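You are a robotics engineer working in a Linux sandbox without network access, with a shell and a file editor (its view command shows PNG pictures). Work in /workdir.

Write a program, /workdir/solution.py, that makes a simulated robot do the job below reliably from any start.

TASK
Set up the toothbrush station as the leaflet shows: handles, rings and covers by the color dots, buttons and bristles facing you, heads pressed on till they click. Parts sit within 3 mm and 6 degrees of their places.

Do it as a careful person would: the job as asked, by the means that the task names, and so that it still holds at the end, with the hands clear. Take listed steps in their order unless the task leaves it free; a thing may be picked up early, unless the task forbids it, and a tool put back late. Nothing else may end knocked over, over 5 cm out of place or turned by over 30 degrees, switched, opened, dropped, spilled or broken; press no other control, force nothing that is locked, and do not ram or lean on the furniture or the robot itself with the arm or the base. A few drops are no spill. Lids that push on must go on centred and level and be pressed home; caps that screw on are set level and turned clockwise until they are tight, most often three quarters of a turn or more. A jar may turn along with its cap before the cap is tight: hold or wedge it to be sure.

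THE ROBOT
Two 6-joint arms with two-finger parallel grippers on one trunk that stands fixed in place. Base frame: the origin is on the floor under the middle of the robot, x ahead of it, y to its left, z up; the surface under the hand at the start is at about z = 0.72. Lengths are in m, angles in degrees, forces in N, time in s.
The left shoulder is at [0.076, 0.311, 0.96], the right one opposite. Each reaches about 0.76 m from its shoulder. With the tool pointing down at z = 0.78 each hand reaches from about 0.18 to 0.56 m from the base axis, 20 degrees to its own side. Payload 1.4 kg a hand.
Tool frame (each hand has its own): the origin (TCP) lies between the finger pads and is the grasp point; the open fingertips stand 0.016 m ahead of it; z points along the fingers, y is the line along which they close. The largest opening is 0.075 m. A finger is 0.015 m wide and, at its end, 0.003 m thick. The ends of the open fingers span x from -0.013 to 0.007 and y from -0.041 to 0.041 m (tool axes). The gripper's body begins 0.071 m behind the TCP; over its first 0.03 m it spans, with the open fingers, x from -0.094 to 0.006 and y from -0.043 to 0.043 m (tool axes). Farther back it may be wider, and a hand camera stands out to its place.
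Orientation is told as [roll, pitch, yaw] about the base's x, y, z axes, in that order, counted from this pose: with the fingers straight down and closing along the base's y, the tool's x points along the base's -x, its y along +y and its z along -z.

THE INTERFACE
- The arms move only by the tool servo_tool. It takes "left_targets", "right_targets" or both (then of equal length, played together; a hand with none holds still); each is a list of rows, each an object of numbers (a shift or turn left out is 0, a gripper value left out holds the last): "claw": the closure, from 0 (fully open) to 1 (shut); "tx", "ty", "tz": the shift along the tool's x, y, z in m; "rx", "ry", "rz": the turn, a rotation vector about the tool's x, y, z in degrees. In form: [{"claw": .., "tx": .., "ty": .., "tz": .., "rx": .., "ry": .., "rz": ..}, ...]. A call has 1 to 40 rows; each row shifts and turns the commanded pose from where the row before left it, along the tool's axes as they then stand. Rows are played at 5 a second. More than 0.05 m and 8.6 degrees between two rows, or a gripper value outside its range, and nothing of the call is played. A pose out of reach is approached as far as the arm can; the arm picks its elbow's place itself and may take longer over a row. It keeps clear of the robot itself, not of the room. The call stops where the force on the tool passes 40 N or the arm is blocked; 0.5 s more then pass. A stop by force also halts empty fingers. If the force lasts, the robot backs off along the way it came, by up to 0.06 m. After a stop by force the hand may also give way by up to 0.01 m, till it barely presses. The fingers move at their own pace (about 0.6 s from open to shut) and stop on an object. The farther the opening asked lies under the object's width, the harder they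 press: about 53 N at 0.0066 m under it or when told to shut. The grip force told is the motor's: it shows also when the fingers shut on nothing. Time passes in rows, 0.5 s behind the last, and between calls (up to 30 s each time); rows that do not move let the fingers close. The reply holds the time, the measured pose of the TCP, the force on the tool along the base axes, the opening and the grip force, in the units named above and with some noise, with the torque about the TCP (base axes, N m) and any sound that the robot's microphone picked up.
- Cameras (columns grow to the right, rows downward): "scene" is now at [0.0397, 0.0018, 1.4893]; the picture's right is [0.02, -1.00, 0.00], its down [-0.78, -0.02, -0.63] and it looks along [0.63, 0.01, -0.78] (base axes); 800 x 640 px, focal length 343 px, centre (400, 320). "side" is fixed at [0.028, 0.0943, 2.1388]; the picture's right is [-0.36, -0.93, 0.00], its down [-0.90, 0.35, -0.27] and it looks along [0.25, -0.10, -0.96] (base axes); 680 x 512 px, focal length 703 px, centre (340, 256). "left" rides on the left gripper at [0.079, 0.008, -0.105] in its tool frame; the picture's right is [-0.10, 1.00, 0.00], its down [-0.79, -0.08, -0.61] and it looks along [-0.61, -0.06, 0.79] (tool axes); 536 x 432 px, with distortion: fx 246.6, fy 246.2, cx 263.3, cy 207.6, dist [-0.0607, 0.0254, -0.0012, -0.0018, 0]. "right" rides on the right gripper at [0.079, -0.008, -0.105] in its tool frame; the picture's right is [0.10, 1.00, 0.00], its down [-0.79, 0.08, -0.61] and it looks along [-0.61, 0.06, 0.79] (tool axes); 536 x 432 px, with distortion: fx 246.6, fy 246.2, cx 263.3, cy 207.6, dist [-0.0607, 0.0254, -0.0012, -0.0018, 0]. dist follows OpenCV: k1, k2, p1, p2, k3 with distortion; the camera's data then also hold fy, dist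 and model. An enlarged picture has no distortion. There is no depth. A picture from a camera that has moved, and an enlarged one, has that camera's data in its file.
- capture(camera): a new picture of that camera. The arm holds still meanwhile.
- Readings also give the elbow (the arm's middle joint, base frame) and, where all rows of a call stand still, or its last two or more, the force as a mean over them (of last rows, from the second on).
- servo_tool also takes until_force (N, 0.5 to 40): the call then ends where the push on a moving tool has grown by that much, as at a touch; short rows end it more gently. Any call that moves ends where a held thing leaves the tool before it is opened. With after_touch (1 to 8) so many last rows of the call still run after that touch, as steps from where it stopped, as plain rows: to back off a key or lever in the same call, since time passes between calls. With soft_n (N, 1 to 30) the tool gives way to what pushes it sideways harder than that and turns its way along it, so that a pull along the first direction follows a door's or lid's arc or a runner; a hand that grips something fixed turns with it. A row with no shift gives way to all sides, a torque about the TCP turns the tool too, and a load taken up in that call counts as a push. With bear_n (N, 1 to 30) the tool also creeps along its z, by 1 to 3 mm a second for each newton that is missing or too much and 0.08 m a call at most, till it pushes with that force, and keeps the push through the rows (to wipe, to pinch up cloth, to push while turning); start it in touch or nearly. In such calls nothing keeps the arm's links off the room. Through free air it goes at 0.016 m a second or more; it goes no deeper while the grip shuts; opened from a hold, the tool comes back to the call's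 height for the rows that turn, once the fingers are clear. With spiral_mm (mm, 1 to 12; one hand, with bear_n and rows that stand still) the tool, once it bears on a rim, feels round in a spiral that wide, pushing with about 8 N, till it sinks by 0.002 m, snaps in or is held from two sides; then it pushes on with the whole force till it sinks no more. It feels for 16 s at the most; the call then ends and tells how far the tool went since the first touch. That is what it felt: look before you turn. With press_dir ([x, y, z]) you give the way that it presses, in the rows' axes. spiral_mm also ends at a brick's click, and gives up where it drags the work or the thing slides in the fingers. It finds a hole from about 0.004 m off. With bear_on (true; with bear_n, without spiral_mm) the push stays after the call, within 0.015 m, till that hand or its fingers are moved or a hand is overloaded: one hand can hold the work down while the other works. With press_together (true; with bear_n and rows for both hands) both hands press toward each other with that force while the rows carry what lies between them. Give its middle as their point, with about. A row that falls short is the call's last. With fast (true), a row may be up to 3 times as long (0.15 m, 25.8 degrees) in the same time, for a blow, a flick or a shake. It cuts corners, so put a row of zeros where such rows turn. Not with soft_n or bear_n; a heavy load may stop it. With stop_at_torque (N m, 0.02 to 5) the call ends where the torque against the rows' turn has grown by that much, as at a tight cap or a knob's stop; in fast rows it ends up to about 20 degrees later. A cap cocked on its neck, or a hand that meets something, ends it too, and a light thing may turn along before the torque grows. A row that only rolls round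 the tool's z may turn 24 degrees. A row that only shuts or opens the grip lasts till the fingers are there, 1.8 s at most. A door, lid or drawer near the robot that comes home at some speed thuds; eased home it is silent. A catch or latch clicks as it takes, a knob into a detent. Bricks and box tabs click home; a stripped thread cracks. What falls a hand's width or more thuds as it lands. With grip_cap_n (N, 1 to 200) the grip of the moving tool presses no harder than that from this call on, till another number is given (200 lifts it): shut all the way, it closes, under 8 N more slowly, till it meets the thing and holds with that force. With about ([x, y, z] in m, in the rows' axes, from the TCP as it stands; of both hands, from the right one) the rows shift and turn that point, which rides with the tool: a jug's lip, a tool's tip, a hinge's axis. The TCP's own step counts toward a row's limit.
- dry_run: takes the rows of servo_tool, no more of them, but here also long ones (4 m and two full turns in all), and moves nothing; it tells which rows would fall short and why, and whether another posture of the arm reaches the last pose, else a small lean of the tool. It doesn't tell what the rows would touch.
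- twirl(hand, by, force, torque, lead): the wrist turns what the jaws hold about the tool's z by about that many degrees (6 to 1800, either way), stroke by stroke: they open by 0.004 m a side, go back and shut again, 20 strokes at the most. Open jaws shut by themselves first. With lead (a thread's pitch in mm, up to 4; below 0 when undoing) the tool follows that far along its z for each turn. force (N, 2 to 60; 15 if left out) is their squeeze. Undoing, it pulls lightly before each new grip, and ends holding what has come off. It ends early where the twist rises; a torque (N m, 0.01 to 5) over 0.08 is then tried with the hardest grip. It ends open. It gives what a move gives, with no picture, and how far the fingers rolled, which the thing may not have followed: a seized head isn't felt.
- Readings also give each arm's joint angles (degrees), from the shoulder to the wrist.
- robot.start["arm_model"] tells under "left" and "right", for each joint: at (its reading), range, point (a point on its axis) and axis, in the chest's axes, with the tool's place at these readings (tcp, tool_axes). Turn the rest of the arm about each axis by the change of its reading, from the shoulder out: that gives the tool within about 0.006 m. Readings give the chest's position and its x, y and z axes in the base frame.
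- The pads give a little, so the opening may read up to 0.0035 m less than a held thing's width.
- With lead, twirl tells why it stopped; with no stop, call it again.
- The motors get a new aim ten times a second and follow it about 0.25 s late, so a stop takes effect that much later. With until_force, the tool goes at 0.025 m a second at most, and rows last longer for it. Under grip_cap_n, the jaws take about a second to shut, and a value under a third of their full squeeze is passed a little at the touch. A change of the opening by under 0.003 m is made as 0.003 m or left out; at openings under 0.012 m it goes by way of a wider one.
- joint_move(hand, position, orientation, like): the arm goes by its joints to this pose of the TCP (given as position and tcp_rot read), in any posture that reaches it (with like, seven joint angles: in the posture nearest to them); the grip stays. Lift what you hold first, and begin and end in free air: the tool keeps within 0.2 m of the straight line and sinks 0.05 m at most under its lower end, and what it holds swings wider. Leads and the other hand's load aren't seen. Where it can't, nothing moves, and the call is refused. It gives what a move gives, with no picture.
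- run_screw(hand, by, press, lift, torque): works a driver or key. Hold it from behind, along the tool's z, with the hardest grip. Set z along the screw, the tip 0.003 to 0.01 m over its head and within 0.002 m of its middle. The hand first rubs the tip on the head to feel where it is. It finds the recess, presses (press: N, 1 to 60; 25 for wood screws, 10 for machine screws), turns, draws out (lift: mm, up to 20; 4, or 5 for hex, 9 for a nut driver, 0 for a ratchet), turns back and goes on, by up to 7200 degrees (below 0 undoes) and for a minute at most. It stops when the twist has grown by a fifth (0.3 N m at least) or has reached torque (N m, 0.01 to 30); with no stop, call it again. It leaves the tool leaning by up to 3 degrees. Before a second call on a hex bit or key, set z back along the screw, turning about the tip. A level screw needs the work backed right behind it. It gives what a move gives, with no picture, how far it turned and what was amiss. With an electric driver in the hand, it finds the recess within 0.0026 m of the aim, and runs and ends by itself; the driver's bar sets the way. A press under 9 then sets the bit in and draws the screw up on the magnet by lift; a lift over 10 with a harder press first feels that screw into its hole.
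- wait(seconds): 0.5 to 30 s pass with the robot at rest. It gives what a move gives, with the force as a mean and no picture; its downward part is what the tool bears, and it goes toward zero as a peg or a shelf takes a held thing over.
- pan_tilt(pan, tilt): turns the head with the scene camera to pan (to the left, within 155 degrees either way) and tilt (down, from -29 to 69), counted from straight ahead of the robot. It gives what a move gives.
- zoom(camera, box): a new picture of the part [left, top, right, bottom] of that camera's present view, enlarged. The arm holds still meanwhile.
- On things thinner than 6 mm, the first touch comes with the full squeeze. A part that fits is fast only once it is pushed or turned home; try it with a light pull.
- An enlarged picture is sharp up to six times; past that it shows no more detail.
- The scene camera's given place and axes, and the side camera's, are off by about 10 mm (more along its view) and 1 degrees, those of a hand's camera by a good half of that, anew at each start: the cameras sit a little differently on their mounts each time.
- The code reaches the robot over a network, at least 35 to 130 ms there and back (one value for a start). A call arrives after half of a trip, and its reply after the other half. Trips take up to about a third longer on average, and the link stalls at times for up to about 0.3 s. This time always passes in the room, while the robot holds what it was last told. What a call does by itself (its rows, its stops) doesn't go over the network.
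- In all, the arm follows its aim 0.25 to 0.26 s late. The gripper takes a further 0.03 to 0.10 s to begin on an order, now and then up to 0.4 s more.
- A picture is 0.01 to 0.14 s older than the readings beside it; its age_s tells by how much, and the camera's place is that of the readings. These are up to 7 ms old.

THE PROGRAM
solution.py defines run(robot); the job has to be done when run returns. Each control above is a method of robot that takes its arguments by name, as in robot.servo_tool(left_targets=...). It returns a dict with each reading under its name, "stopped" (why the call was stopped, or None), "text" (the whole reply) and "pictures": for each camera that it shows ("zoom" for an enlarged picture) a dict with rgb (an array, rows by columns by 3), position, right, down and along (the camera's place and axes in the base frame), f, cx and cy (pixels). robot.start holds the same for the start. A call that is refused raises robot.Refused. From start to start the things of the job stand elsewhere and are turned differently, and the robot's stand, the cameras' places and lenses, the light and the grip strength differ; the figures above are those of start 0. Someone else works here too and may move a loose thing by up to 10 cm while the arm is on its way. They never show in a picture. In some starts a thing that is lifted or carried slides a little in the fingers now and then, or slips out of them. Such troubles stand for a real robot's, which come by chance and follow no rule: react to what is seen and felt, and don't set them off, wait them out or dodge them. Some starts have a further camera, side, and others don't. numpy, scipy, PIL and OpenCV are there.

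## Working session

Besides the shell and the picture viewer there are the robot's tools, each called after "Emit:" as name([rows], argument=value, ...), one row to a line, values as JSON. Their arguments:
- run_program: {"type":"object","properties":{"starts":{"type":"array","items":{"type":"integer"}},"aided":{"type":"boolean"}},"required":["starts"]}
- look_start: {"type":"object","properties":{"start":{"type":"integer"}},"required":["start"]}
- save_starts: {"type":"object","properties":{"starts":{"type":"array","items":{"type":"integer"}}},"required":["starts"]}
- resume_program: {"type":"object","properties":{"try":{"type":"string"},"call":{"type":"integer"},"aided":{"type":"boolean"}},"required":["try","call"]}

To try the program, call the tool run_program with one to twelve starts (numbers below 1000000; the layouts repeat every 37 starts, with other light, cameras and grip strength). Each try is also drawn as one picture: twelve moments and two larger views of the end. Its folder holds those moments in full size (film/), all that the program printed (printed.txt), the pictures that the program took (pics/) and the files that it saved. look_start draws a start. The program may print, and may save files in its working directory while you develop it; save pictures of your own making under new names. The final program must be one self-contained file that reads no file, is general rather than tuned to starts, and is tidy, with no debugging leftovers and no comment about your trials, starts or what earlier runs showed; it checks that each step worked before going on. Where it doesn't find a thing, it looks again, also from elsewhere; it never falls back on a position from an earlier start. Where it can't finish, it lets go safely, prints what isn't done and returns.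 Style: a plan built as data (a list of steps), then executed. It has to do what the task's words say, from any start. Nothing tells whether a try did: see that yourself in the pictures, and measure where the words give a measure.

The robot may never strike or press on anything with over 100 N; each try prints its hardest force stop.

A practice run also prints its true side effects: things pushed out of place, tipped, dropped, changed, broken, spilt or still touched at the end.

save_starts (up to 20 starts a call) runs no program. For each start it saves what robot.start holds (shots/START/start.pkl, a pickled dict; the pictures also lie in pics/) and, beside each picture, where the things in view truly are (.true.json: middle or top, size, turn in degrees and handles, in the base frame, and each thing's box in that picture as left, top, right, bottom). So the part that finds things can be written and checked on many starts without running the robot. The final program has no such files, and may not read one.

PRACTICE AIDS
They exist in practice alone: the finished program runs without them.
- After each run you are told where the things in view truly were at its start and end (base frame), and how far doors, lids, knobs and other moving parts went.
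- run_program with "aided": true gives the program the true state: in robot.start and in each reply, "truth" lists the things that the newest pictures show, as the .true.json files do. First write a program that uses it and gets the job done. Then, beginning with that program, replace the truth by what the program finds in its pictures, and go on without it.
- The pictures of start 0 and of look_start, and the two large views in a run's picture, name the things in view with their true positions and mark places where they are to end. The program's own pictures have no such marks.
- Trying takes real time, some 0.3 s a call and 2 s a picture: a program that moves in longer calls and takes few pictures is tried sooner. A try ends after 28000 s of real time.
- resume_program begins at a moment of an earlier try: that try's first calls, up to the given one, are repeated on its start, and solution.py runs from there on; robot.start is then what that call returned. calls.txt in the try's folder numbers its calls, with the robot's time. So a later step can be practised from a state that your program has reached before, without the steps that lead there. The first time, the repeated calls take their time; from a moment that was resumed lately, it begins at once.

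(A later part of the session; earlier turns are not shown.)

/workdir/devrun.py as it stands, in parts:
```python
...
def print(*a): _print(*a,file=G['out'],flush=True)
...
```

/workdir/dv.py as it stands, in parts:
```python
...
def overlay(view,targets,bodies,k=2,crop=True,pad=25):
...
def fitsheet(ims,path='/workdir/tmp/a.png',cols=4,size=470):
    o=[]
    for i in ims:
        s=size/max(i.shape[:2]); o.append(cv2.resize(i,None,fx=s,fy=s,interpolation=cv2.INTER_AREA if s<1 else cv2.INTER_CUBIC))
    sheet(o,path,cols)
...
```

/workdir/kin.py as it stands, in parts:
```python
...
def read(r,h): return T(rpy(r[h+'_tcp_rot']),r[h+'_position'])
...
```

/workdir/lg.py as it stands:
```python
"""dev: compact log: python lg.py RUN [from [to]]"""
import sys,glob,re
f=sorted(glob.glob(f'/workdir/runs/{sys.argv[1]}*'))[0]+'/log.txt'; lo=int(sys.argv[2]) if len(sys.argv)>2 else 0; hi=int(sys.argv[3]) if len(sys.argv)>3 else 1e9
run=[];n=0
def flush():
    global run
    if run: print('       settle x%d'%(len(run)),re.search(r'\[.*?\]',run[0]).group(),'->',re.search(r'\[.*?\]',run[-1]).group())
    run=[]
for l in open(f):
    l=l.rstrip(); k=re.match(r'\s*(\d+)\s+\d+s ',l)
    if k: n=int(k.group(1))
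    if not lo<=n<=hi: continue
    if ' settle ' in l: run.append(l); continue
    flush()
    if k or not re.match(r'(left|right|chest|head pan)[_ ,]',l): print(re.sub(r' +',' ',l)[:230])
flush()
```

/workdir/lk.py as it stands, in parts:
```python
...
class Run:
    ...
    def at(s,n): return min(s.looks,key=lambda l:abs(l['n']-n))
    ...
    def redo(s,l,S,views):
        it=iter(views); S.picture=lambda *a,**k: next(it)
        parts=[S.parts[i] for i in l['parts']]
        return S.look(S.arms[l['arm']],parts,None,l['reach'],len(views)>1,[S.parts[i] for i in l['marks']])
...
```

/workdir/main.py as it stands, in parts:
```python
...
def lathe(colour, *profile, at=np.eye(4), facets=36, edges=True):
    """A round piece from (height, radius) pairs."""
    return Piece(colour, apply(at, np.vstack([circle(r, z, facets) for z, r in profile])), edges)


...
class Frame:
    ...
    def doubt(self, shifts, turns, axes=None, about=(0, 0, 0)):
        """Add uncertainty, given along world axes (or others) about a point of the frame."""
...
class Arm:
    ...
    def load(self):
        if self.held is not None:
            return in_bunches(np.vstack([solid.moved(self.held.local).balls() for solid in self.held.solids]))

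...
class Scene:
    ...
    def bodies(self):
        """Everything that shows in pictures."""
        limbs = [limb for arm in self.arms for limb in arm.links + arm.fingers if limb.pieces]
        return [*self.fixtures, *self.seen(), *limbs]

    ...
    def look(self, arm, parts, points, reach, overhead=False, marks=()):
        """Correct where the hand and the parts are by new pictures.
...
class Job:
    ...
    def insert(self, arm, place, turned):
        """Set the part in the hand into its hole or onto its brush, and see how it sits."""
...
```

```bash
cd /workdir; python lg.py 028_start44 880 1210 | cut -c1-190 | grep -v "settle" | head -170
```

```text
 882 1063s look st 0.98/876 floss 0.93/207 | tool [-0.5 0.3 0.1 -0.1 -0.0 -0.1] floss [-0.0 -0.0 0.0 -0.0 0.0 -0.0]
 890 1070s look st 0.98/875 floss 0.93/206 | tool [0.1 -0.0 -0.0 0.0 -0.0 0.1] floss [-0.0 -0.0 -0.0 0.0 0.0 0.0]
 893 1071s look st 0.98/878 floss 0.97/206 | tool [0.1 -0.1 -0.0 -0.0 -0.0 -0.0] floss [-0.0 -0.0 -0.0 0.0 0.0 0.0]
 893 1071s lined up floss [-1.3 -1.2 3.1 -0.0 -0.0 0.8]
 898 1076s look st 0.99/806 floss 0.87/221 | tool [-0.8 0.3 -0.1 -0.1 -0.1 -0.1] floss [-0.1 0.1 -0.1 0.2 0.1 -0.4]
 898 1076s lowered floss [0.5 0.4 -1.4 0.6 -0.6 0.4]
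 903 1081s look st 0.98/815 floss 0.89/220 | tool [-0.4 0.0 -0.3 0.0 0.0 0.0] floss [-0.1 -0.1 -0.1 0.1 -0.0 -0.1]
 903 1081s lowered floss [0.4 0.2 -1.6 0.7 -0.6 0.3]
 908 1085s look st 0.98/861 floss 0.94/204 | tool [0.9 0.0 0.5 0.0 0.1 0.1] floss [0.0 -0.0 -0.0 -0.0 0.0 0.2]
 911 1086s look st 0.98/865 floss 0.95/206 | tool [-0.2 -0.0 -0.1 -0.0 -0.1 -0.1] floss [0.0 -0.0 0.0 -0.0 -0.0 0.1]
 911 1086s lined up floss [-0.5 -0.9 2.0 0.2 0.1 0.9]
 915 1090s look st 0.99/790 floss 0.85/219 | tool [-0.0 -0.4 -0.3 0.1 -0.0 0.0] floss [-0.3 0.4 -0.1 0.5 0.3 -0.2]
 915 1090s lowered floss [0.4 0.5 -1.7 0.9 0.0 0.7]
 920 1095s look st 0.99/805 floss 0.89/220 | tool [-0.3 0.0 -0.1 0.0 -0.0 -0.0] floss [-0.1 0.2 -0.2 0.4 0.1 -0.1]
 920 1095s lowered floss [0.1 0.5 -1.9 1.4 0.1 0.6]
 925 1098s look st 0.98/898 floss 0.95/207 | tool [0.8 -0.0 0.2 0.0 0.1 0.1] floss [0.2 -0.8 0.0 -0.6 -0.1 0.1]
 925 1098s lined up floss [-1.7 -1.6 3.9 -0.5 -0.2 -0.3]
 929 1101s look st 0.99/817 floss 0.86/222 | tool [0.2 -0.6 -0.5 0.1 -0.0 0.0] floss [-0.2 0.3 0.3 -0.1 0.2 -0.0]
 929 1101s lowered floss [0.5 0.3 -1.4 -0.0 -0.7 -0.3]
 934 1106s look st 0.99/817 floss 0.93/227 | tool [-0.5 0.4 -0.2 -0.1 -0.1 -0.1] floss [-0.1 1.0 -0.4 1.4 0.1 -0.2]
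 934 1106s lowered floss [0.3 1.2 -1.8 1.2 -0.6 -0.5]
 941 1112s look st 0.98/872 floss 0.91/209 | tool [-0.1 0.5 0.7 -0.1 0.0 0.0] floss [0.1 -0.4 -0.1 -0.1 -0.0 0.1]
 949 1119s look st 0.98/891 floss 0.89/209 | tool [0.4 -0.1 -0.1 -0.0 0.1 -0.0] floss [0.0 -0.1 -0.0 -0.0 0.0 0.0]
 952 1121s look st 0.98/880 floss 0.93/207 | tool [-0.1 0.2 0.1 -0.1 0.0 0.0] floss [0.1 -0.8 0.1 -0.8 -0.0 0.1]
 956 1123s look st 0.98/890 floss 0.92/207 | tool [0.5 -0.6 -0.3 0.1 0.1 -0.0] floss [0.0 -0.1 0.0 -0.1 0.0 0.0]
 960 1126s look st 0.98/878 floss 0.95/207 | tool [-0.5 0.4 0.1 -0.1 -0.1 -0.0] floss [0.0 -0.1 -0.1 0.0 -0.0 0.0]
 960 1126s lined up floss [-0.7 -2.0 2.9 -0.6 -0.5 -0.7]
 965 1131s look st 0.99/821 floss 0.89/222 | tool [0.1 -0.6 -0.4 0.1 0.0 0.0] floss [-0.0 0.5 0.5 -0.3 -0.0 0.3]
 965 1131s lowered floss [1.1 -0.2 -1.0 -0.5 -1.0 -0.4]
 965 1131s TROUBLE the floss doesn't go in
 967 1134s put floss 13.8 home [-36.0 30.0 -22.0] 180.0
 967 1134s travel right 28 7.6
 971 1136s look st 0.99/925 floss 0.90/226 | tool [0.3 0.2 0.1 -0.1 0.0 -0.0] floss [0.2 0.1 0.0 0.0 -0.4 -0.1]
 976 1140s look st 0.98/866 floss 0.97/207 | tool [0.2 -0.3 -0.2 0.1 0.0 0.2] floss [0.0 -0.2 0.0 -0.2 -0.1 0.0]
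 976 1140s lined up floss [-1.3 -0.8 3.0 -0.2 -0.1 0.1]
 981 1145s look st 0.99/847 floss 0.93/220 | tool [-0.1 -0.5 -0.2 0.1 -0.0 -0.1] floss [-0.1 -0.0 0.0 -0.0 0.0 -0.2]
 981 1145s lowered floss [-0.6 -0.3 0.9 0.0 -0.3 -0.1]
 987 1150s look st 0.98/876 floss 0.94/207 | tool [0.1 0.6 0.1 -0.1 0.0 -0.0] floss [0.0 -0.0 0.0 -0.0 -0.0 0.1]
 991 1153s look st 0.98/878 floss 0.95/205 | tool [0.4 -0.3 -0.2 0.0 0.0 0.1] floss [-0.0 0.0 0.0 0.0 -0.0 0.0]
 995 1155s look st 0.98/879 floss 0.95/205 | tool [0.1 0.1 0.0 -0.0 0.0 0.0] floss [0.0 -0.0 -0.0 -0.0 -0.0 0.0]
 995 1155s lined up floss [-1.3 -0.9 3.0 -0.1 0.2 1.1]
1000 1160s look st 0.99/813 floss 0.86/225 | tool [-0.7 0.1 -0.2 -0.0 -0.0 -0.1] floss [-0.1 0.2 -0.2 0.5 -0.0 -0.4]
1000 1160s lowered floss [0.3 0.6 -1.1 0.8 -0.4 0.7]
1005 1165s look st 0.99/819 floss 0.89/227 | tool [0.2 -0.5 -0.2 0.1 -0.0 0.0] floss [-0.1 0.4 -0.4 0.8 -0.0 -0.4]
1005 1165s lowered floss [0.1 0.6 -1.5 1.7 -0.4 0.4]
1015 1175s look st 0.98/868 floss 0.88/209 | tool [-0.5 1.2 0.8 -0.2 0.0 -0.0] floss [0.0 -0.1 0.0 -0.1 -0.0 0.1]
1021 1180s look st 0.98/894 floss 0.89/209 | tool [0.4 -0.1 -0.0 0.0 0.0 -0.1] floss [0.0 -0.1 -0.0 -0.0 0.0 0.1]
1021 1180s lined up floss [-1.4 -1.2 3.1 0.2 -0.3 -0.2]
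1024 1181s look st 0.99/808 floss 0.90/218 | tool [-0.4 -0.1 0.0 0.1 -0.0 0.0] floss [0.2 0.1 -0.2 0.3 -0.2 0.4]
1024 1181s lowered floss [0.7 -0.2 -2.0 0.7 -1.0 0.3]
1028 1185s look st 0.99/801 floss 0.97/153 | tool [0.0 -0.2 0.0 0.0 -0.0 -0.0] floss [-0.4 0.1 0.1 -0.0 0.5 -0.0]
1028 1185s lowered floss [0.9 -0.9 -5.9 0.6 -0.9 0.3]
1029 1187s seated floss [0.4 -1.0 -0.7 0.3 -0.6 0.3] [-0.3, -0.3, 0.0]
1035 1193s look st 0.98/895 floss 0.91/163 | tool [0.6 0.0 -0.3 0.0 0.1 0.1] floss [0.3 0.8 0.0 0.1 0.3 -0.3]
1035 1193s placed floss [-0.3 -0.8 0.0 0.5 -0.1 -180.0]
 truth purple floss case [0.32, -0.041, 0.765] -90.0 0
1035 1193s == saved tube
1037 1193s GRASP tube left cost 10.8 pitch 50 side 90 z 49 open 42 cpu 79
1037 1193s travel right 28 7.8
1040 1202s travel left 28 31.3
1044 1208s look st 0.97/377 tube 0.74/236 | tool [0.6 2.6 -0.5 -0.3 -0.1 0.4] tube [0.1 1.8 -0.9 0.2 -0.3 -0.0]
1047 1215s look st 1.00/143 tube 0.71/268 | tool [0.0 0.4 -0.3 -0.1 -0.0 0.0] tube [-0.1 0.3 0.1 0.1 0.0 0.0]
1051 1221s gripped tube 21.9 11.0
1053 1223s look st 0.93/262 tube 0.65/264 | tool [-0.1 0.1 0.1 0.1 0.1 0.0] tube [0.4 -1.2 0.6 -0.1 -0.5 -0.0]
1053 1223s look st 0.92/266 tube 0.65/264 | tool [-0.3 0.4 0.4 0.1 0.1 -0.0] tube [0.4 -1.2 0.7 0.0 -0.5 -0.0]
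1053 1223s put tube 4.1 home [-36.0 95.0 -22.0] 180.0
1053 1223s travel left 28 11.7
1057 1228s look st 0.93/972 tube 0.77/387 | tool [0.9 0.1 -1.5 -0.1 0.2 -0.3] tube [-0.2 -0.2 0.1 0.1 0.1 -0.0]
1064 1235s look st 0.94/900 tube 0.87/255 | tool [0.2 0.3 0.1 -0.1 -0.1 -0.1] tube [0.1 -0.2 0.0 -0.1 -0.0 0.0]
1064 1235s lined up tube [-1.9 1.1 3.5 0.2 -0.6 0.4]
1067 1237s look st 0.92/827 tube 0.83/258 | tool [-0.2 -0.4 0.1 0.1 -0.0 0.1] tube [-0.2 -0.2 -0.0 0.0 0.3 -0.0]
1067 1237s lowered tube [0.8 -0.8 -2.5 -0.3 -1.2 0.5]
1068 1240s seated tube [0.2 -0.7 0.1 -0.4 -1.4 0.4] [-1.2, 0.5, 0.1]
1074 1248s look st 0.97/1034 tube 0.76/324 | tool [-0.2 -0.2 0.3 0.0 -0.0 0.1] tube [0.2 -0.4 -0.1 -0.1 0.1 -0.2]
1074 1248s placed tube [-0.2 0.4 -0.1 0.1 0.1 -179.7]
 truth small toothpaste tube [0.321, 0.025, 0.789] -90.0 0
1074 1248s == saved cup
1076 1248s GRASP cup left cost 6.2 pitch 55 side -120 z 42 open 54 cpu 81
1077 1250s travel left 28 25.9
1081 1256s look cup 0.92/175 | tool [2.3 -0.1 0.5 0.0 0.1 -0.1] cup [-1.5 -1.6 0.7 0.3 -0.0 0.0]
1084 1262s look cup 0.92/174 | tool [1.1 0.2 -0.1 -0.0 0.1 -0.2] cup [-0.5 -0.0 0.2 -0.0 -0.1 -0.0]
1087 1266s gripped cup 38.8 12.2
1089 1268s look cup 0.84/172 | tool [0.0 0.0 0.0 0.0 0.0 0.0] cup [1.9 1.5 0.1 -0.7 -1.0 -0.0]
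1089 1268s put cup 4.8 home [-36.0 -93.0 -22.0] 60.0
1089 1268s travel left 28 17.0
1093 1278s look st 1.00/304 cup 0.82/170 | tool [0.8 0.2 -0.8 -0.1 0.3 0.0] cup [-0.0 -0.1 0.0 -0.1 0.1 0.0]
1098 1282s look st 0.98/253 cup 0.77/110 | tool [0.1 0.8 0.0 -0.1 0.0 -0.0] cup [-0.1 -0.1 0.2 -0.2 0.1 0.0]
1101 1283s look st 0.99/252 cup 0.86/109 | tool [-0.1 -0.1 0.0 0.0 0.0 0.0] cup [0.1 0.1 0.3 0.3 -0.2 -0.0]
1101 1283s lined up cup [-1.1 -1.7 5.4 0.1 0.3 0.3]
1105 1286s look st 0.98/214 cup 0.80/127 | tool [0.1 -0.3 -0.0 0.1 0.0 -0.0] cup [-0.9 -1.4 -0.4 -1.6 1.0 0.0]
1105 1286s lowered cup [-0.1 0.3 -5.6 -0.5 0.8 0.3]
1106 1289s seated cup [-0.6 -1.3 2.0 -0.8 1.0 0.3] [-0.1, 0.3, -1.0]
1112 1295s look st 0.99/337 cup 0.88/99 | tool [0.1 -0.2 -0.3 -0.1 0.0 0.0] cup [-0.5 -0.7 -0.2 -0.3 0.0 0.0]
1112 1295s placed cup [0.3 -0.8 -0.2 -0.3 -0.2 60.3]
 truth teal rinse cup [0.321, -0.163, 0.764] -66.0 0
1112 1295s == saved timer
1114 1295s GRASP timer left cost 3.4 pitch 55 side -105 z 67 open 34 cpu 84
1115 1298s travel left 28 12.3
1119 1301s look st 1.00/51 timer 0.63/171 | tool [1.0 -0.0 0.1 -0.0 0.1 0.0] timer [-0.1 0.0 0.2 0.1 0.1 0.0]
1119 1301s look st 1.00/51 timer 0.63/171 | tool [1.0 -0.0 0.1 -0.0 0.1 0.0] timer [-0.1 0.1 0.2 0.1 0.2 0.0]
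1121 1301s SURVEY timer UNSEEN
1123 1306s look st 1.00/55 timer 0.65/156 | tool [0.8 1.0 -0.0 -0.1 0.1 -0.0] timer [0.1 0.1 0.0 -0.0 -0.1 0.0]
1123 1306s look st 1.00/55 timer 0.64/156 | tool [0.8 1.0 -0.1 -0.0 0.1 0.0] timer [0.1 0.2 0.0 0.0 -0.1 0.0]
1126 1310s gripped timer 19.2 14.7
1128 1312s look timer 0.65/141 | tool [0.0 0.0 0.0 0.0 0.0 0.0] timer [0.5 -0.2 0.4 -0.2 -0.3 0.0]
1128 1312s look timer 0.64/141 | tool [0.0 0.0 0.0 0.0 0.0 0.0] timer [0.5 -0.2 0.4 -0.2 -0.3 0.0]
1128 1312s put timer 2.9 home [-36.0 -34.0 -22.0] 45.0
1128 1312s travel left 28 17.0
1132 1317s look st 0.99/487 timer 0.64/141 | tool [-0.4 -0.7 -0.5 0.1 -0.0 -0.0] timer [-0.1 -0.2 -0.0 -0.0 0.1 0.0]
1132 1317s look st 0.99/487 timer 0.65/141 | tool [-0.4 -0.7 -0.5 0.1 -0.0 -0.0] timer [-0.1 -0.2 -0.0 -0.1 0.2 0.0]
1137 1321s look st 0.98/451 timer 0.59/115 | tool [0.1 0.4 0.1 -0.0 0.0 -0.0] timer [0.0 0.0 -0.1 0.0 -0.0 -0.0]
1137 1321s look st 0.98/451 timer 0.60/115 | tool [0.1 0.4 0.1 -0.0 0.0 -0.0] timer [-0.1 -0.4 -0.2 -0.3 0.2 0.0]
1137 1321s lined up timer [-0.1 -1.8 4.6 -0.0 -0.2 -0.3]
1140 1323s look st 0.99/442 timer 0.62/92 | tool [-0.2 -0.9 -0.1 0.1 -0.0 0.1] timer [-0.3 -1.0 -0.5 -1.0 0.3 0.0]
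1140 1323s look st 0.99/440 timer 0.69/90 | tool [-0.4 -1.0 -0.1 0.0 0.1 0.1] timer [-0.8 -3.0 -1.3 -2.3 0.7 0.0]
1140 1323s lowered timer [0.1 -0.6 -2.2 -0.3 0.1 -0.4]
1144 1327s look st 0.99/438 timer 0.62/87 | tool [-0.0 1.0 0.1 -0.1 -0.0 -0.0] timer [0.4 -0.2 -0.2 -0.0 -0.3 -0.0]
1144 1327s look st 0.98/459 timer 0.51/95 | tool [-0.2 0.9 0.1 -0.2 0.0 -0.1] timer [-0.5 -2.5 -1.3 -2.0 -0.1 0.0]
1144 1327s lowered timer [0.5 -0.4 -5.2 -0.2 -0.3 -0.3]
1145 1330s seated timer [-0.1 -0.4 1.3 -0.5 -0.2 -0.4] [0.2, 1.1, -0.9]
1151 1336s look st 0.99/549 timer 0.68/86 | tool [0.5 -0.5 -0.2 -0.0 0.1 -0.0] timer [0.2 -0.1 -0.0 -0.1 -0.1 0.0]
1151 1336s look st 0.99/551 timer 0.80/74 | tool [0.5 -0.5 -0.2 -0.0 0.1 -0.0] timer [0.8 2.8 -0.3 2.4 -0.7 0.0]
1151 1336s placed timer [-1.4 2.6 -0.3 2.5 0.3 44.7]
 truth red sand timer [0.321, -0.103, 0.775] 55.0 0
1153 1336s GRASP timer left cost 4.3 pitch 55 side -105 z 67 open 34 cpu 87
1154 1338s travel left 28 14.1
1158 1340s look st 0.95/236 timer 0.78/88 | tool [-0.6 0.6 0.0 -0.0 -0.1 -0.0] timer [1.2 3.2 0.8 -0.5 0.3 0.0]
1161 1345s look st 0.94/232 timer 0.78/87 | tool [0.6 1.4 -0.5 -0.2 0.2 -0.1] timer [-0.4 -1.5 -0.5 -0.2 -0.1 0.0]
1167 1353s gripped timer 19.2 15.0
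1169 1356s look st 0.97/218 timer 0.60/155 | tool [0.2 -1.5 0.3 0.2 0.0 0.1] timer [-0.5 -0.7 0.2 -0.1 0.3 0.0]
1169 1356s look st 0.97/218 timer 0.67/156 | tool [0.2 -1.5 0.3 0.2 -0.0 0.1] timer [-1.1 -3.7 0.4 -1.5 0.5 0.0]
1169 1356s put timer 2.6 home [-36.0 -34.0 -22.0] 45.0
1169 1356s travel left 28 16.3
1173 1358s look st 0.99/492 timer 0.65/156 | tool [-0.1 0.4 -0.1 0.0 0.0 -0.0] timer [-0.6 -3.1 0.3 -1.5 0.2 -0.0]
1173 1358s look st 0.99/496 timer 0.63/156 | tool [-0.1 0.5 -0.1 0.0 0.0 -0.0] timer [-0.6 -3.1 0.3 -1.4 0.1 -0.0]
1180 1365s look st 0.98/461 timer 0.56/116 | tool [0.0 -0.5 0.1 0.0 0.0 0.0] timer [-0.0 -0.0 -0.0 -0.1 0.0 -0.0]
1180 1365s look st 0.98/461 timer 0.58/116 | tool [0.0 -0.5 0.1 0.0 0.0 0.1] timer [-0.1 -0.4 -0.2 -0.5 0.2 -0.0]
1180 1365s lined up timer [-0.7 -2.5 6.2 -0.6 0.5 0.4]
1184 1368s look st 0.98/433 timer 0.62/88 | tool [-0.3 0.9 0.0 -0.1 -0.0 -0.0] timer [0.6 0.0 -0.2 0.1 -0.3 0.0]
1184 1368s look st 0.98/457 timer 0.50/102 | tool [-0.3 1.0 -0.3 -0.1 0.0 -0.1] timer [-0.7 -3.6 -1.8 -2.6 0.2 -0.0]
1184 1368s lowered timer [0.4 0.5 -3.8 0.4 -0.1 0.4]
1185 1371s seated timer [0.6 -0.3 0.6 0.1 -0.1 0.4] [-0.3, 1.7, -0.8]
1191 1376s look st 0.98/544 timer 0.68/87 | tool [0.4 -1.1 -0.2 0.1 0.1 0.0] timer [-0.4 -0.2 0.0 -0.1 0.1 0.0]
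1191 1376s placed timer [-0.1 -0.4 0.0 -0.1 0.0 45.4]
 truth red sand timer [0.321, -0.104, 0.775] 56.0 0
1191 1376s == saved check
1191 1376s travel left 28 11.7
1194 1385s review green handle 73.7 [0.0 0.2 -0.0 0.0 0.1 0.5]
1194 1385s askew green handle 0.8 -0.7
1195 1385s review yellow handle 79.9 [0.1 0.2 -0.0 0.2 0.2 -1.3]
1195 1385s askew yellow handle 1.3 0.2
1196 1385s review pink handle 94.4 [0.0 0.2 -0.1 0.1 0.2 -0.4]
1196 1385s askew pink handle 0.4 0.1
1197 1385s review blue handle 70.4 [0.0 0.4 0.0 -0.1 0.3 1.1]
1197 1385s askew blue handle 1.4 -1.2
1198 1385s review pink cover 100.0 [0.5 0.3 0.6 0.0 0.2 -15.4]
1199 1385s review blue cover 100.0 [-0.8 0.6 0.2 0.2 0.4 30.2]
1200 1385s review yellow cover 100.0 [0.9 0.5 0.2 0.3 0.2 61.1]
1201 1385s review green cover 92.1 [-0.5 -0.3 0.1 0.1 0.3 -15.1]
1202 1385s review floss 94.7 [ 0.4 -1.0 -0.0 2.2 -0.4 -179.8]
1203 1385s review tube 86.8 [-0.2 0.4 -0.0 0.1 0.1 -179.9]
1204 1385s review cup 84.7 [0.2 -0.3 -0.7 0.3 -0.0 60.4]
1205 1385s review timer 88.3 [-1.5 0.7 -0.2 1.0 0.9 45.4]
FINAL purple case z765 y0 t0; blue cover z923 y269 t0; green cover z923 y-45 t0; pink cover z923 y224 t0; yellow cover z922 y60 t0; teal cup z764 y24 t0; blue handle z813 y1 t0; green handle
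cpu 90 mem 188
```

```bash
cd /workdir; python lk.py 028_start44 3 520 1119 1132 1151 1151b 1169 934 2>&1 | tail -3
```

```text
1151 the timer share 0.70 [-0.  0. -0. -0.  0. -0.]
1169 the timer share 0.59 [-0.4 -0.3  0.1  0.2  0.3  0. ]
934 the floss share 0.91 [-0.1  0.6 -0.5  1.2  0.2 -0.2]
```

View /workdir/tmp/a.png

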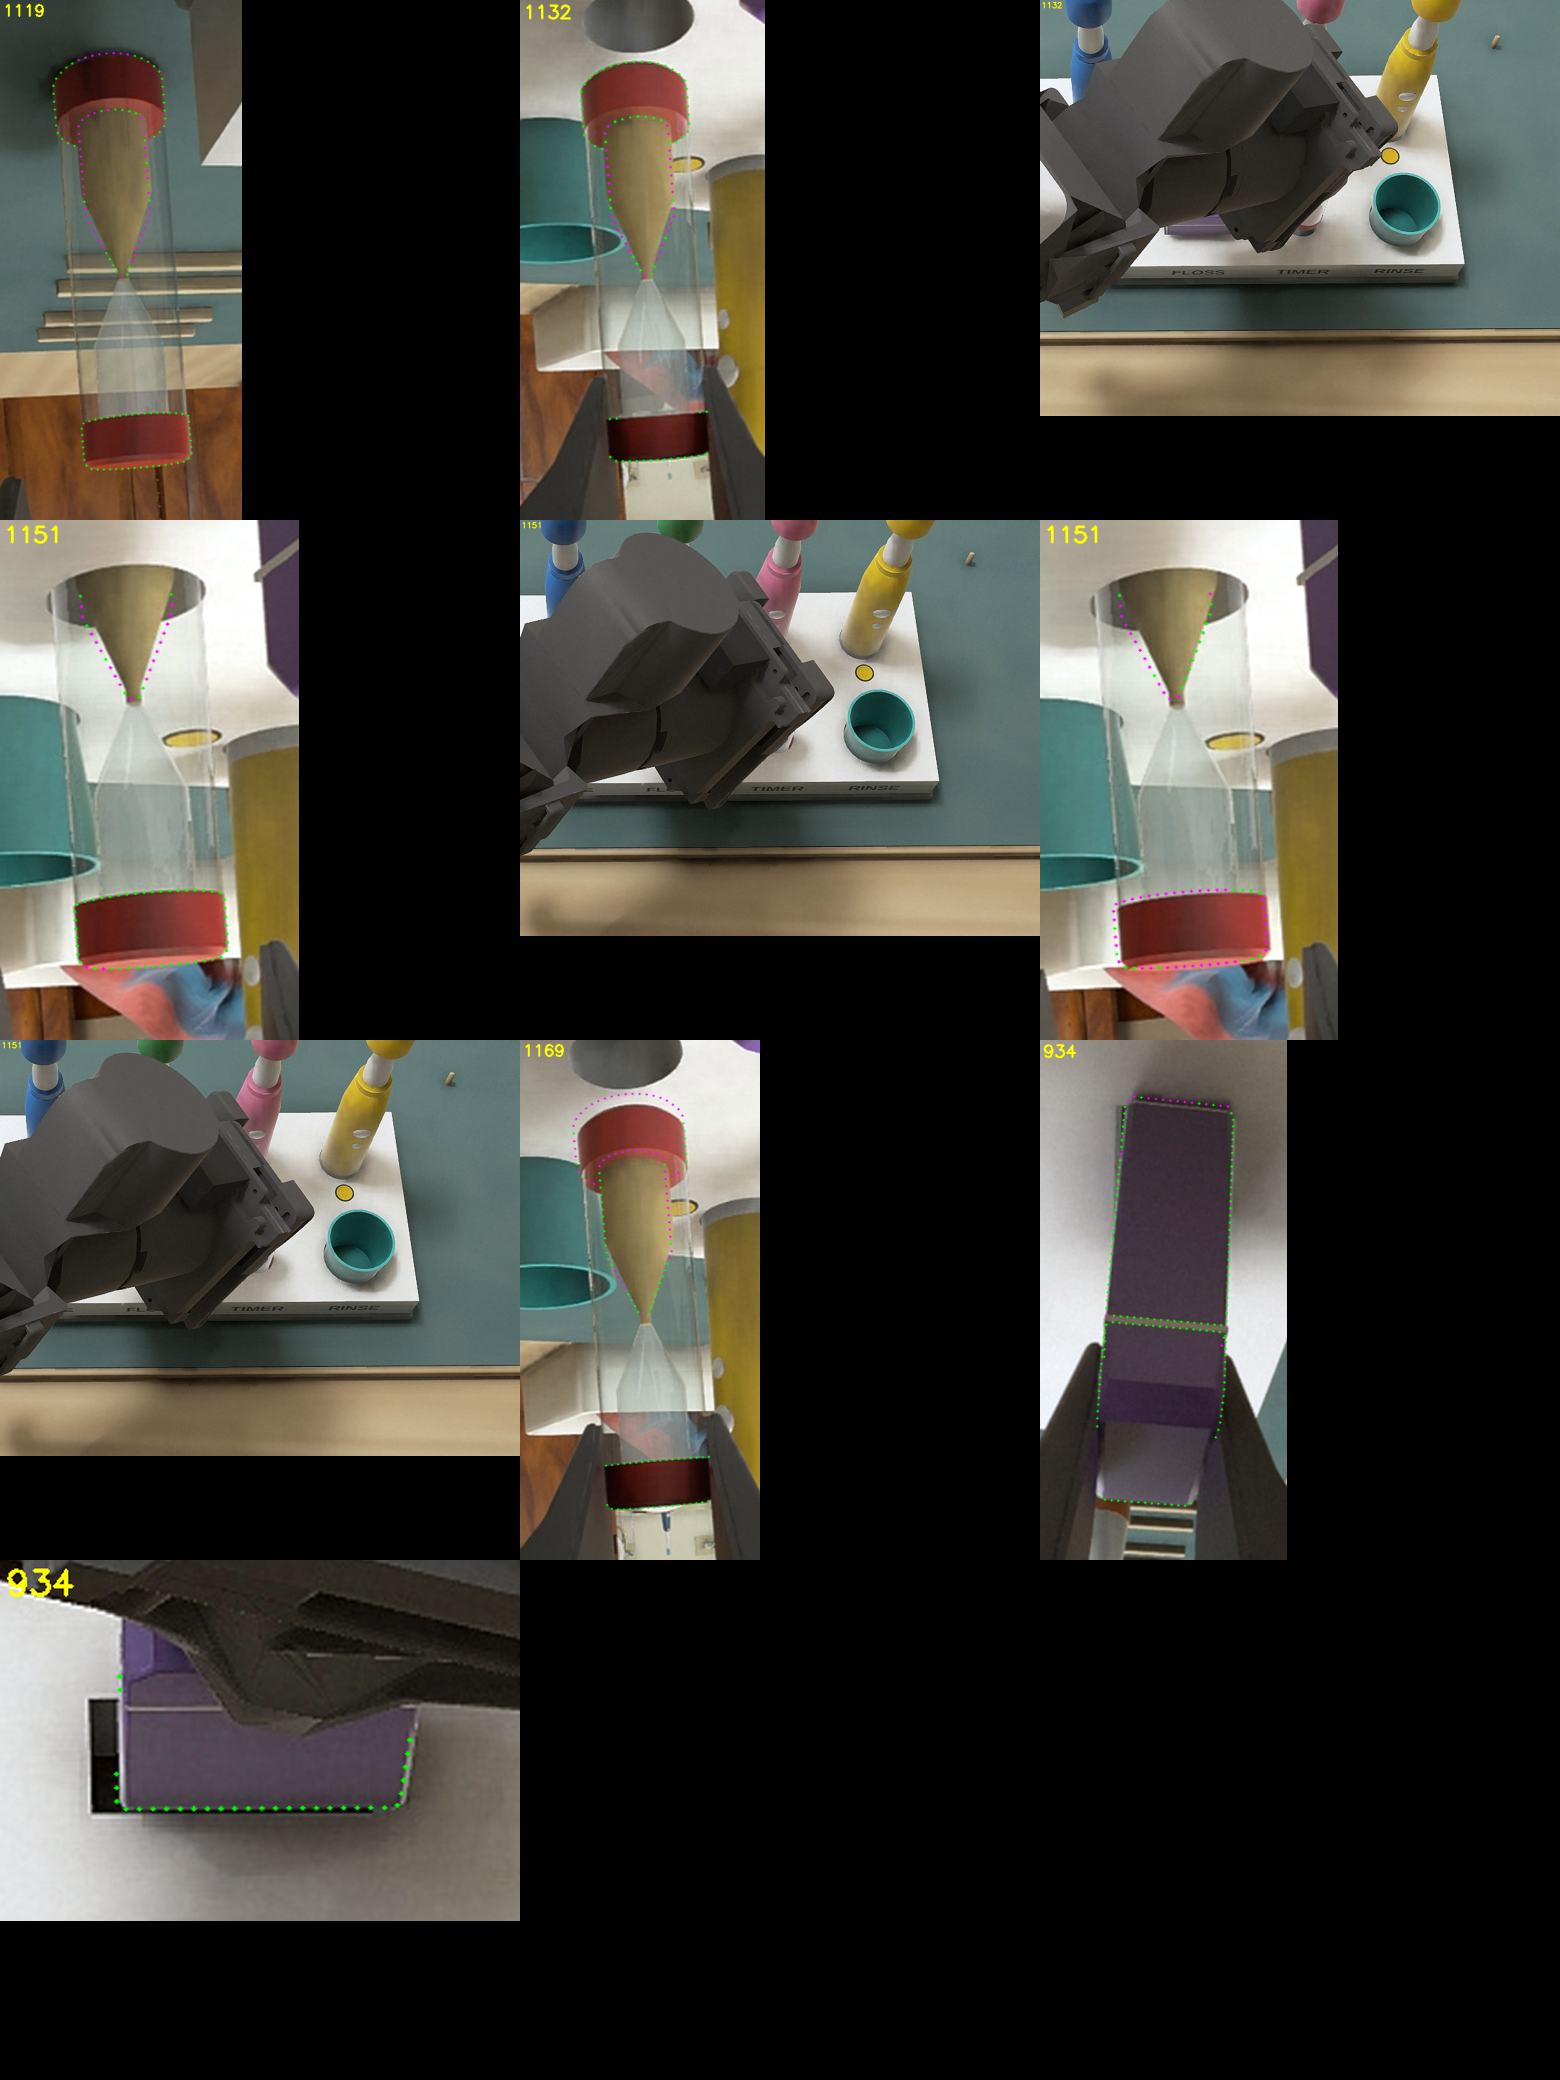

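```bash
cd /workdir; cat lk.py | head -50; cat > tmp/tm.py <<'EOF'
import sys,re,os; sys.path.insert(0,"/workdir")
from lk import *
import main as m, random
m.note=lambda *a:0
C=[]
for d in sorted(sum([glob.glob(f'/workdir/runs/{p}*') for p in ('026','027','028')],[])):
    try: t=open(d+'/log.txt').read()
    except OSError: continue
    ns=sorted({int(n) for n in re.findall(r'(\d+) +\d+s +look.* timer \d',t)})
    if not ns: continue
    R=Run(d.split('/')[-1]); R.d=d; R.looks=pickle.load(open(d+'/looks.pkl','rb'))
    for n in (ns[0],ns[3]): C.append((R.at(n),R))
    R.looks=None
def make(r,zs,zt,rt,z0=8):
    return [lathe("red", (0, 9.1), (0.9, 10), (8, 10)), lathe("red", (62, 10), (69.1, 10), (70, 9.1)), lathe("sand", (z0, r), (zs, r), (zt, rt), facets=16)]
def ev(*a):
    out=[]
    for l,R in C:
        job,S,views=R.load(l); p=S.parts[l['parts'][0]]; p.pieces=make(*a); p.doubt(1,.5); out.append(R.redo(l,S,views))
    print(a,len(out),'mean %.3f min %.2f'%(np.mean(out),np.min(out)),np.round(np.percentile(out,[10,50,90]),2).tolist(),flush=True)
if __name__=='__main__':
    np.set_printoptions(precision=2)
    for a in eval(sys.argv[1]): ev(*a)
EOF
time python tmp/tm.py "[(6,24,35,.8),(5.5,22,35,.8),(5.5,23,35,.8),(5.7,22,35,.8),(5.3,22,35,.8),(5.5,21,35,.8)]"
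```

```text
"""dev: replay looks/surveys: python lk.py RUN cols size n[b] ...   (b: overlay before the fit; r: raw)"""
import sys,glob,pickle,cv2,numpy as np
import devrun; from dv import *
class Run:
    def __init__(s,name):
        s.d=sorted(glob.glob(f'/workdir/runs/{name.rstrip("/")}*'))[0]; s.looks=pickle.load(open(s.d+'/looks.pkl','rb'))
    def at(s,n): return min(s.looks,key=lambda l:abs(l['n']-n))
    def load(s,l):
        job=devrun.restore(l['state']); S=job.scene
        views=[View(balanced(cv2.imread(f'{s.d}/raw/{n:04d}.jpg')[...,::-1],S.gains[c]),f,ctr,S.cameras[c]) for n,c,f,ctr in l['views']]
        return job,S,views
    def redo(s,l,S,views):
        it=iter(views); S.picture=lambda *a,**k: next(it)
        parts=[S.parts[i] for i in l['parts']]
        return S.look(S.arms[l['arm']],parts,None,l['reach'],len(views)>1,[S.parts[i] for i in l['marks']])
if __name__=='__main__':
    R=Run(sys.argv[1]); cols,size=int(sys.argv[2]),int(sys.argv[3]); ims=[]
    for a in sys.argv[4:]:
        l=R.at(int(a.rstrip('brf'))); job,S,views=R.load(l)
        if l['kind']=='look':
            T=[S.parts[i] for i in l['parts']+l['marks']]; b=T[0].local.copy()
            if 'b' not in a: r=R.redo(l,S,views); print(l['n'],T[0],'share %.2f'%r,to_twist(inverse(b)@T[0].local).round(1))
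            T=T+[S.station]*('f' in a)
        else: T=S.seen()
        for v in views:
            i=np.clip(v.image,0,255).astype(np.uint8) if 'r' in a else overlay(v,T,S.bodies(),crop='f' not in a,pad=40)
            i=np.ascontiguousarray(i); cv2.putText(i,str(l['n']),(4,24),0,.8,(255,255,0),2); ims.append(i)
    fitsheet(ims,cols=cols,size=size)
(6, 24, 35, 0.8) 34 mean 0.670 min 0.55 [0.6, 0.67, 0.72]
(5.5, 22, 35, 0.8) 34 mean 0.756 min 0.63 [0.68, 0.76, 0.82]
(5.5, 23, 35, 0.8) 34 mean 0.746 min 0.59 [0.67, 0.76, 0.82]
(5.7, 22, 35, 0.8) 34 mean 0.758 min 0.63 [0.69, 0.76, 0.83]
(5.3, 22, 35, 0.8) 34 mean 0.736 min 0.61 [0.66, 0.74, 0.81]
(5.5, 21, 35, 0.8) 34 mean 0.725 min 0.61 [0.65, 0.72, 0.81]
real	0m39.696s
user	0m39.510s
sys	0m0.324s
```

```bash
cd /workdir; python tmp/tm.py "[(5.6,22,35,.8),(5.6,22,34.5,.8),(5.6,22,35,.5),(5.6,22.3,34.5,.6),(5.6,22,35,1.1),(5.6,22,35,.8,9),(5.6,22,35,.8,7.5)]"; cat > tmp/tm2.py <<'EOF'
import sys; sys.path.insert(0,'/workdir/tmp')
from tm import *
ims=[]
for l,R in C[::4][:8]:
    job,S,views=R.load(l); p=S.parts[l['parts'][0]]; p.pieces=make(5.6,22,35,.8); p.doubt(1,.5); r=R.redo(l,S,views)
    i=np.ascontiguousarray(overlay(views[0],[p],S.bodies(),crop=True,pad=25)); cv2.putText(i,'%.2f'%r,(4,24),0,.8,(255,255,0),2); ims.append(i)
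fitsheet(ims,cols=4,size=480)
EOF
python tmp/tm2.py
```

```text
(5.6, 22, 35, 0.8) 34 mean 0.757 min 0.64 [0.69, 0.76, 0.83]
(5.6, 22, 34.5, 0.8) 34 mean 0.751 min 0.63 [0.68, 0.76, 0.82]
(5.6, 22, 35, 0.5) 34 mean 0.752 min 0.63 [0.69, 0.75, 0.83]
(5.6, 22.3, 34.5, 0.6) 34 mean 0.752 min 0.63 [0.68, 0.76, 0.82]
(5.6, 22, 35, 1.1) 34 mean 0.735 min 0.61 [0.66, 0.74, 0.81]
(5.6, 22, 35, 0.8, 9) 34 mean 0.760 min 0.64 [0.69, 0.76, 0.83]
(5.6, 22, 35, 0.8, 7.5) 34 mean 0.788 min 0.66 [0.72, 0.8, 0.85]
```

View /workdir/tmp/a.png

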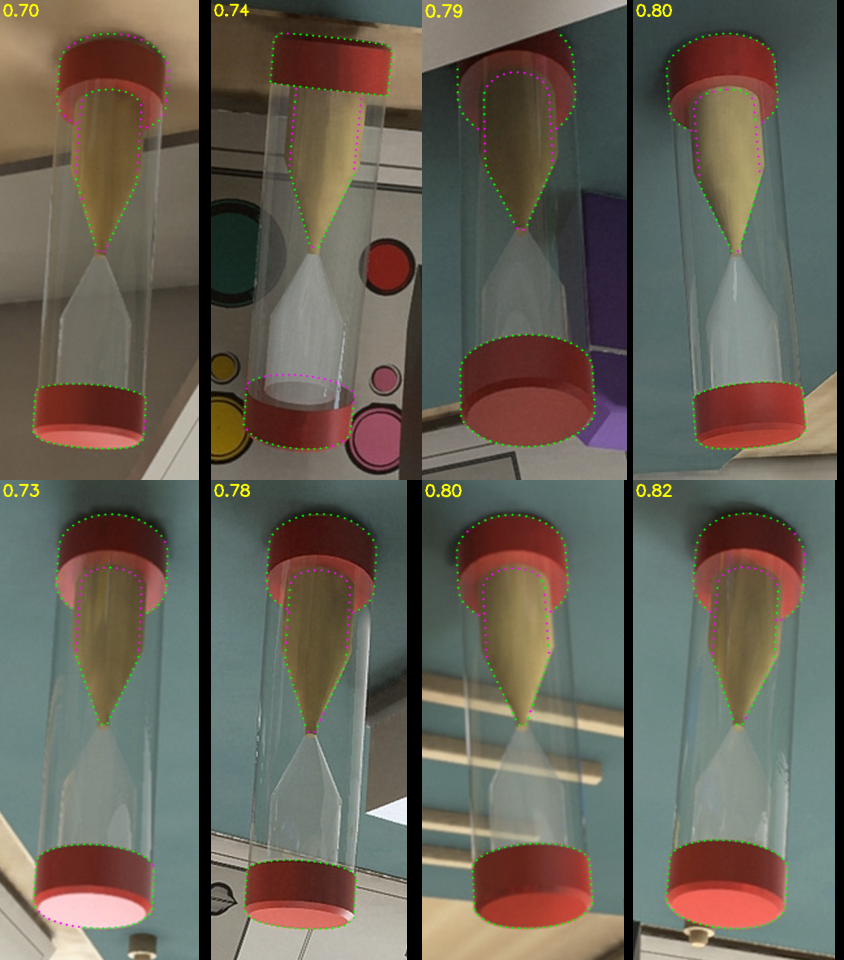

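```bash
cd /workdir; sed -i 's/def make(r,zs,zt,rt,z0=8):/def make(r,zs,zt,rt,z0=8,r0=None):/; s/(z0, r), (zs, r)/(z0, r0 or r), (zs, r)/' tmp/tm.py; python tmp/tm.py "[(5.7,22,35,.8,8,6.3),(5.8,21.5,35,.8,8,6.3),(5.9,21,35,.8,8,6.3),(5.7,22,35,.8,8,6.6),(6,21,35,.8,8,6.5),(6.1,20.5,35,.8,8,6.1)]"
```

```text
(5.7, 22, 35, 0.8, 8, 6.3) 34 mean 0.832 min 0.70 [0.73, 0.84, 0.9]
(5.8, 21.5, 35, 0.8, 8, 6.3) 34 mean 0.838 min 0.72 [0.74, 0.85, 0.91]
(5.9, 21, 35, 0.8, 8, 6.3) 34 mean 0.842 min 0.73 [0.74, 0.86, 0.91]
(5.7, 22, 35, 0.8, 8, 6.6) 34 mean 0.867 min 0.73 [0.77, 0.87, 0.93]
(6, 21, 35, 0.8, 8, 6.5) 34 mean 0.886 min 0.75 [0.79, 0.9, 0.95]
(6.1, 20.5, 35, 0.8, 8, 6.1) 34 mean 0.810 min 0.68 [0.71, 0.82, 0.87]
```

```bash
cd /workdir; python tmp/tm.py "[(6,21,35,.8,8,6.8),(6.1,21,35,.8,8,6.6),(6.1,20.5,35,.8,8,6.7),(6,21,35,.8,8,7),(5.9,21,35,.8,8,6.7),(6.2,20,35,.8,8,6.6)]"
```

```text
(6, 21, 35, 0.8, 8, 6.8) 34 mean 0.905 min 0.75 [0.8, 0.93, 0.97]
(6.1, 21, 35, 0.8, 8, 6.6) 34 mean 0.908 min 0.76 [0.8, 0.92, 0.97]
(6.1, 20.5, 35, 0.8, 8, 6.7) 34 mean 0.912 min 0.76 [0.83, 0.92, 0.97]
(6, 21, 35, 0.8, 8, 7) 34 mean 0.883 min 0.73 [0.81, 0.9, 0.94]
(5.9, 21, 35, 0.8, 8, 6.7) 34 mean 0.892 min 0.74 [0.81, 0.9, 0.96]
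(6.2, 20, 35, 0.8, 8, 6.6) 34 mean 0.917 min 0.76 [0.85, 0.93, 0.97]
```

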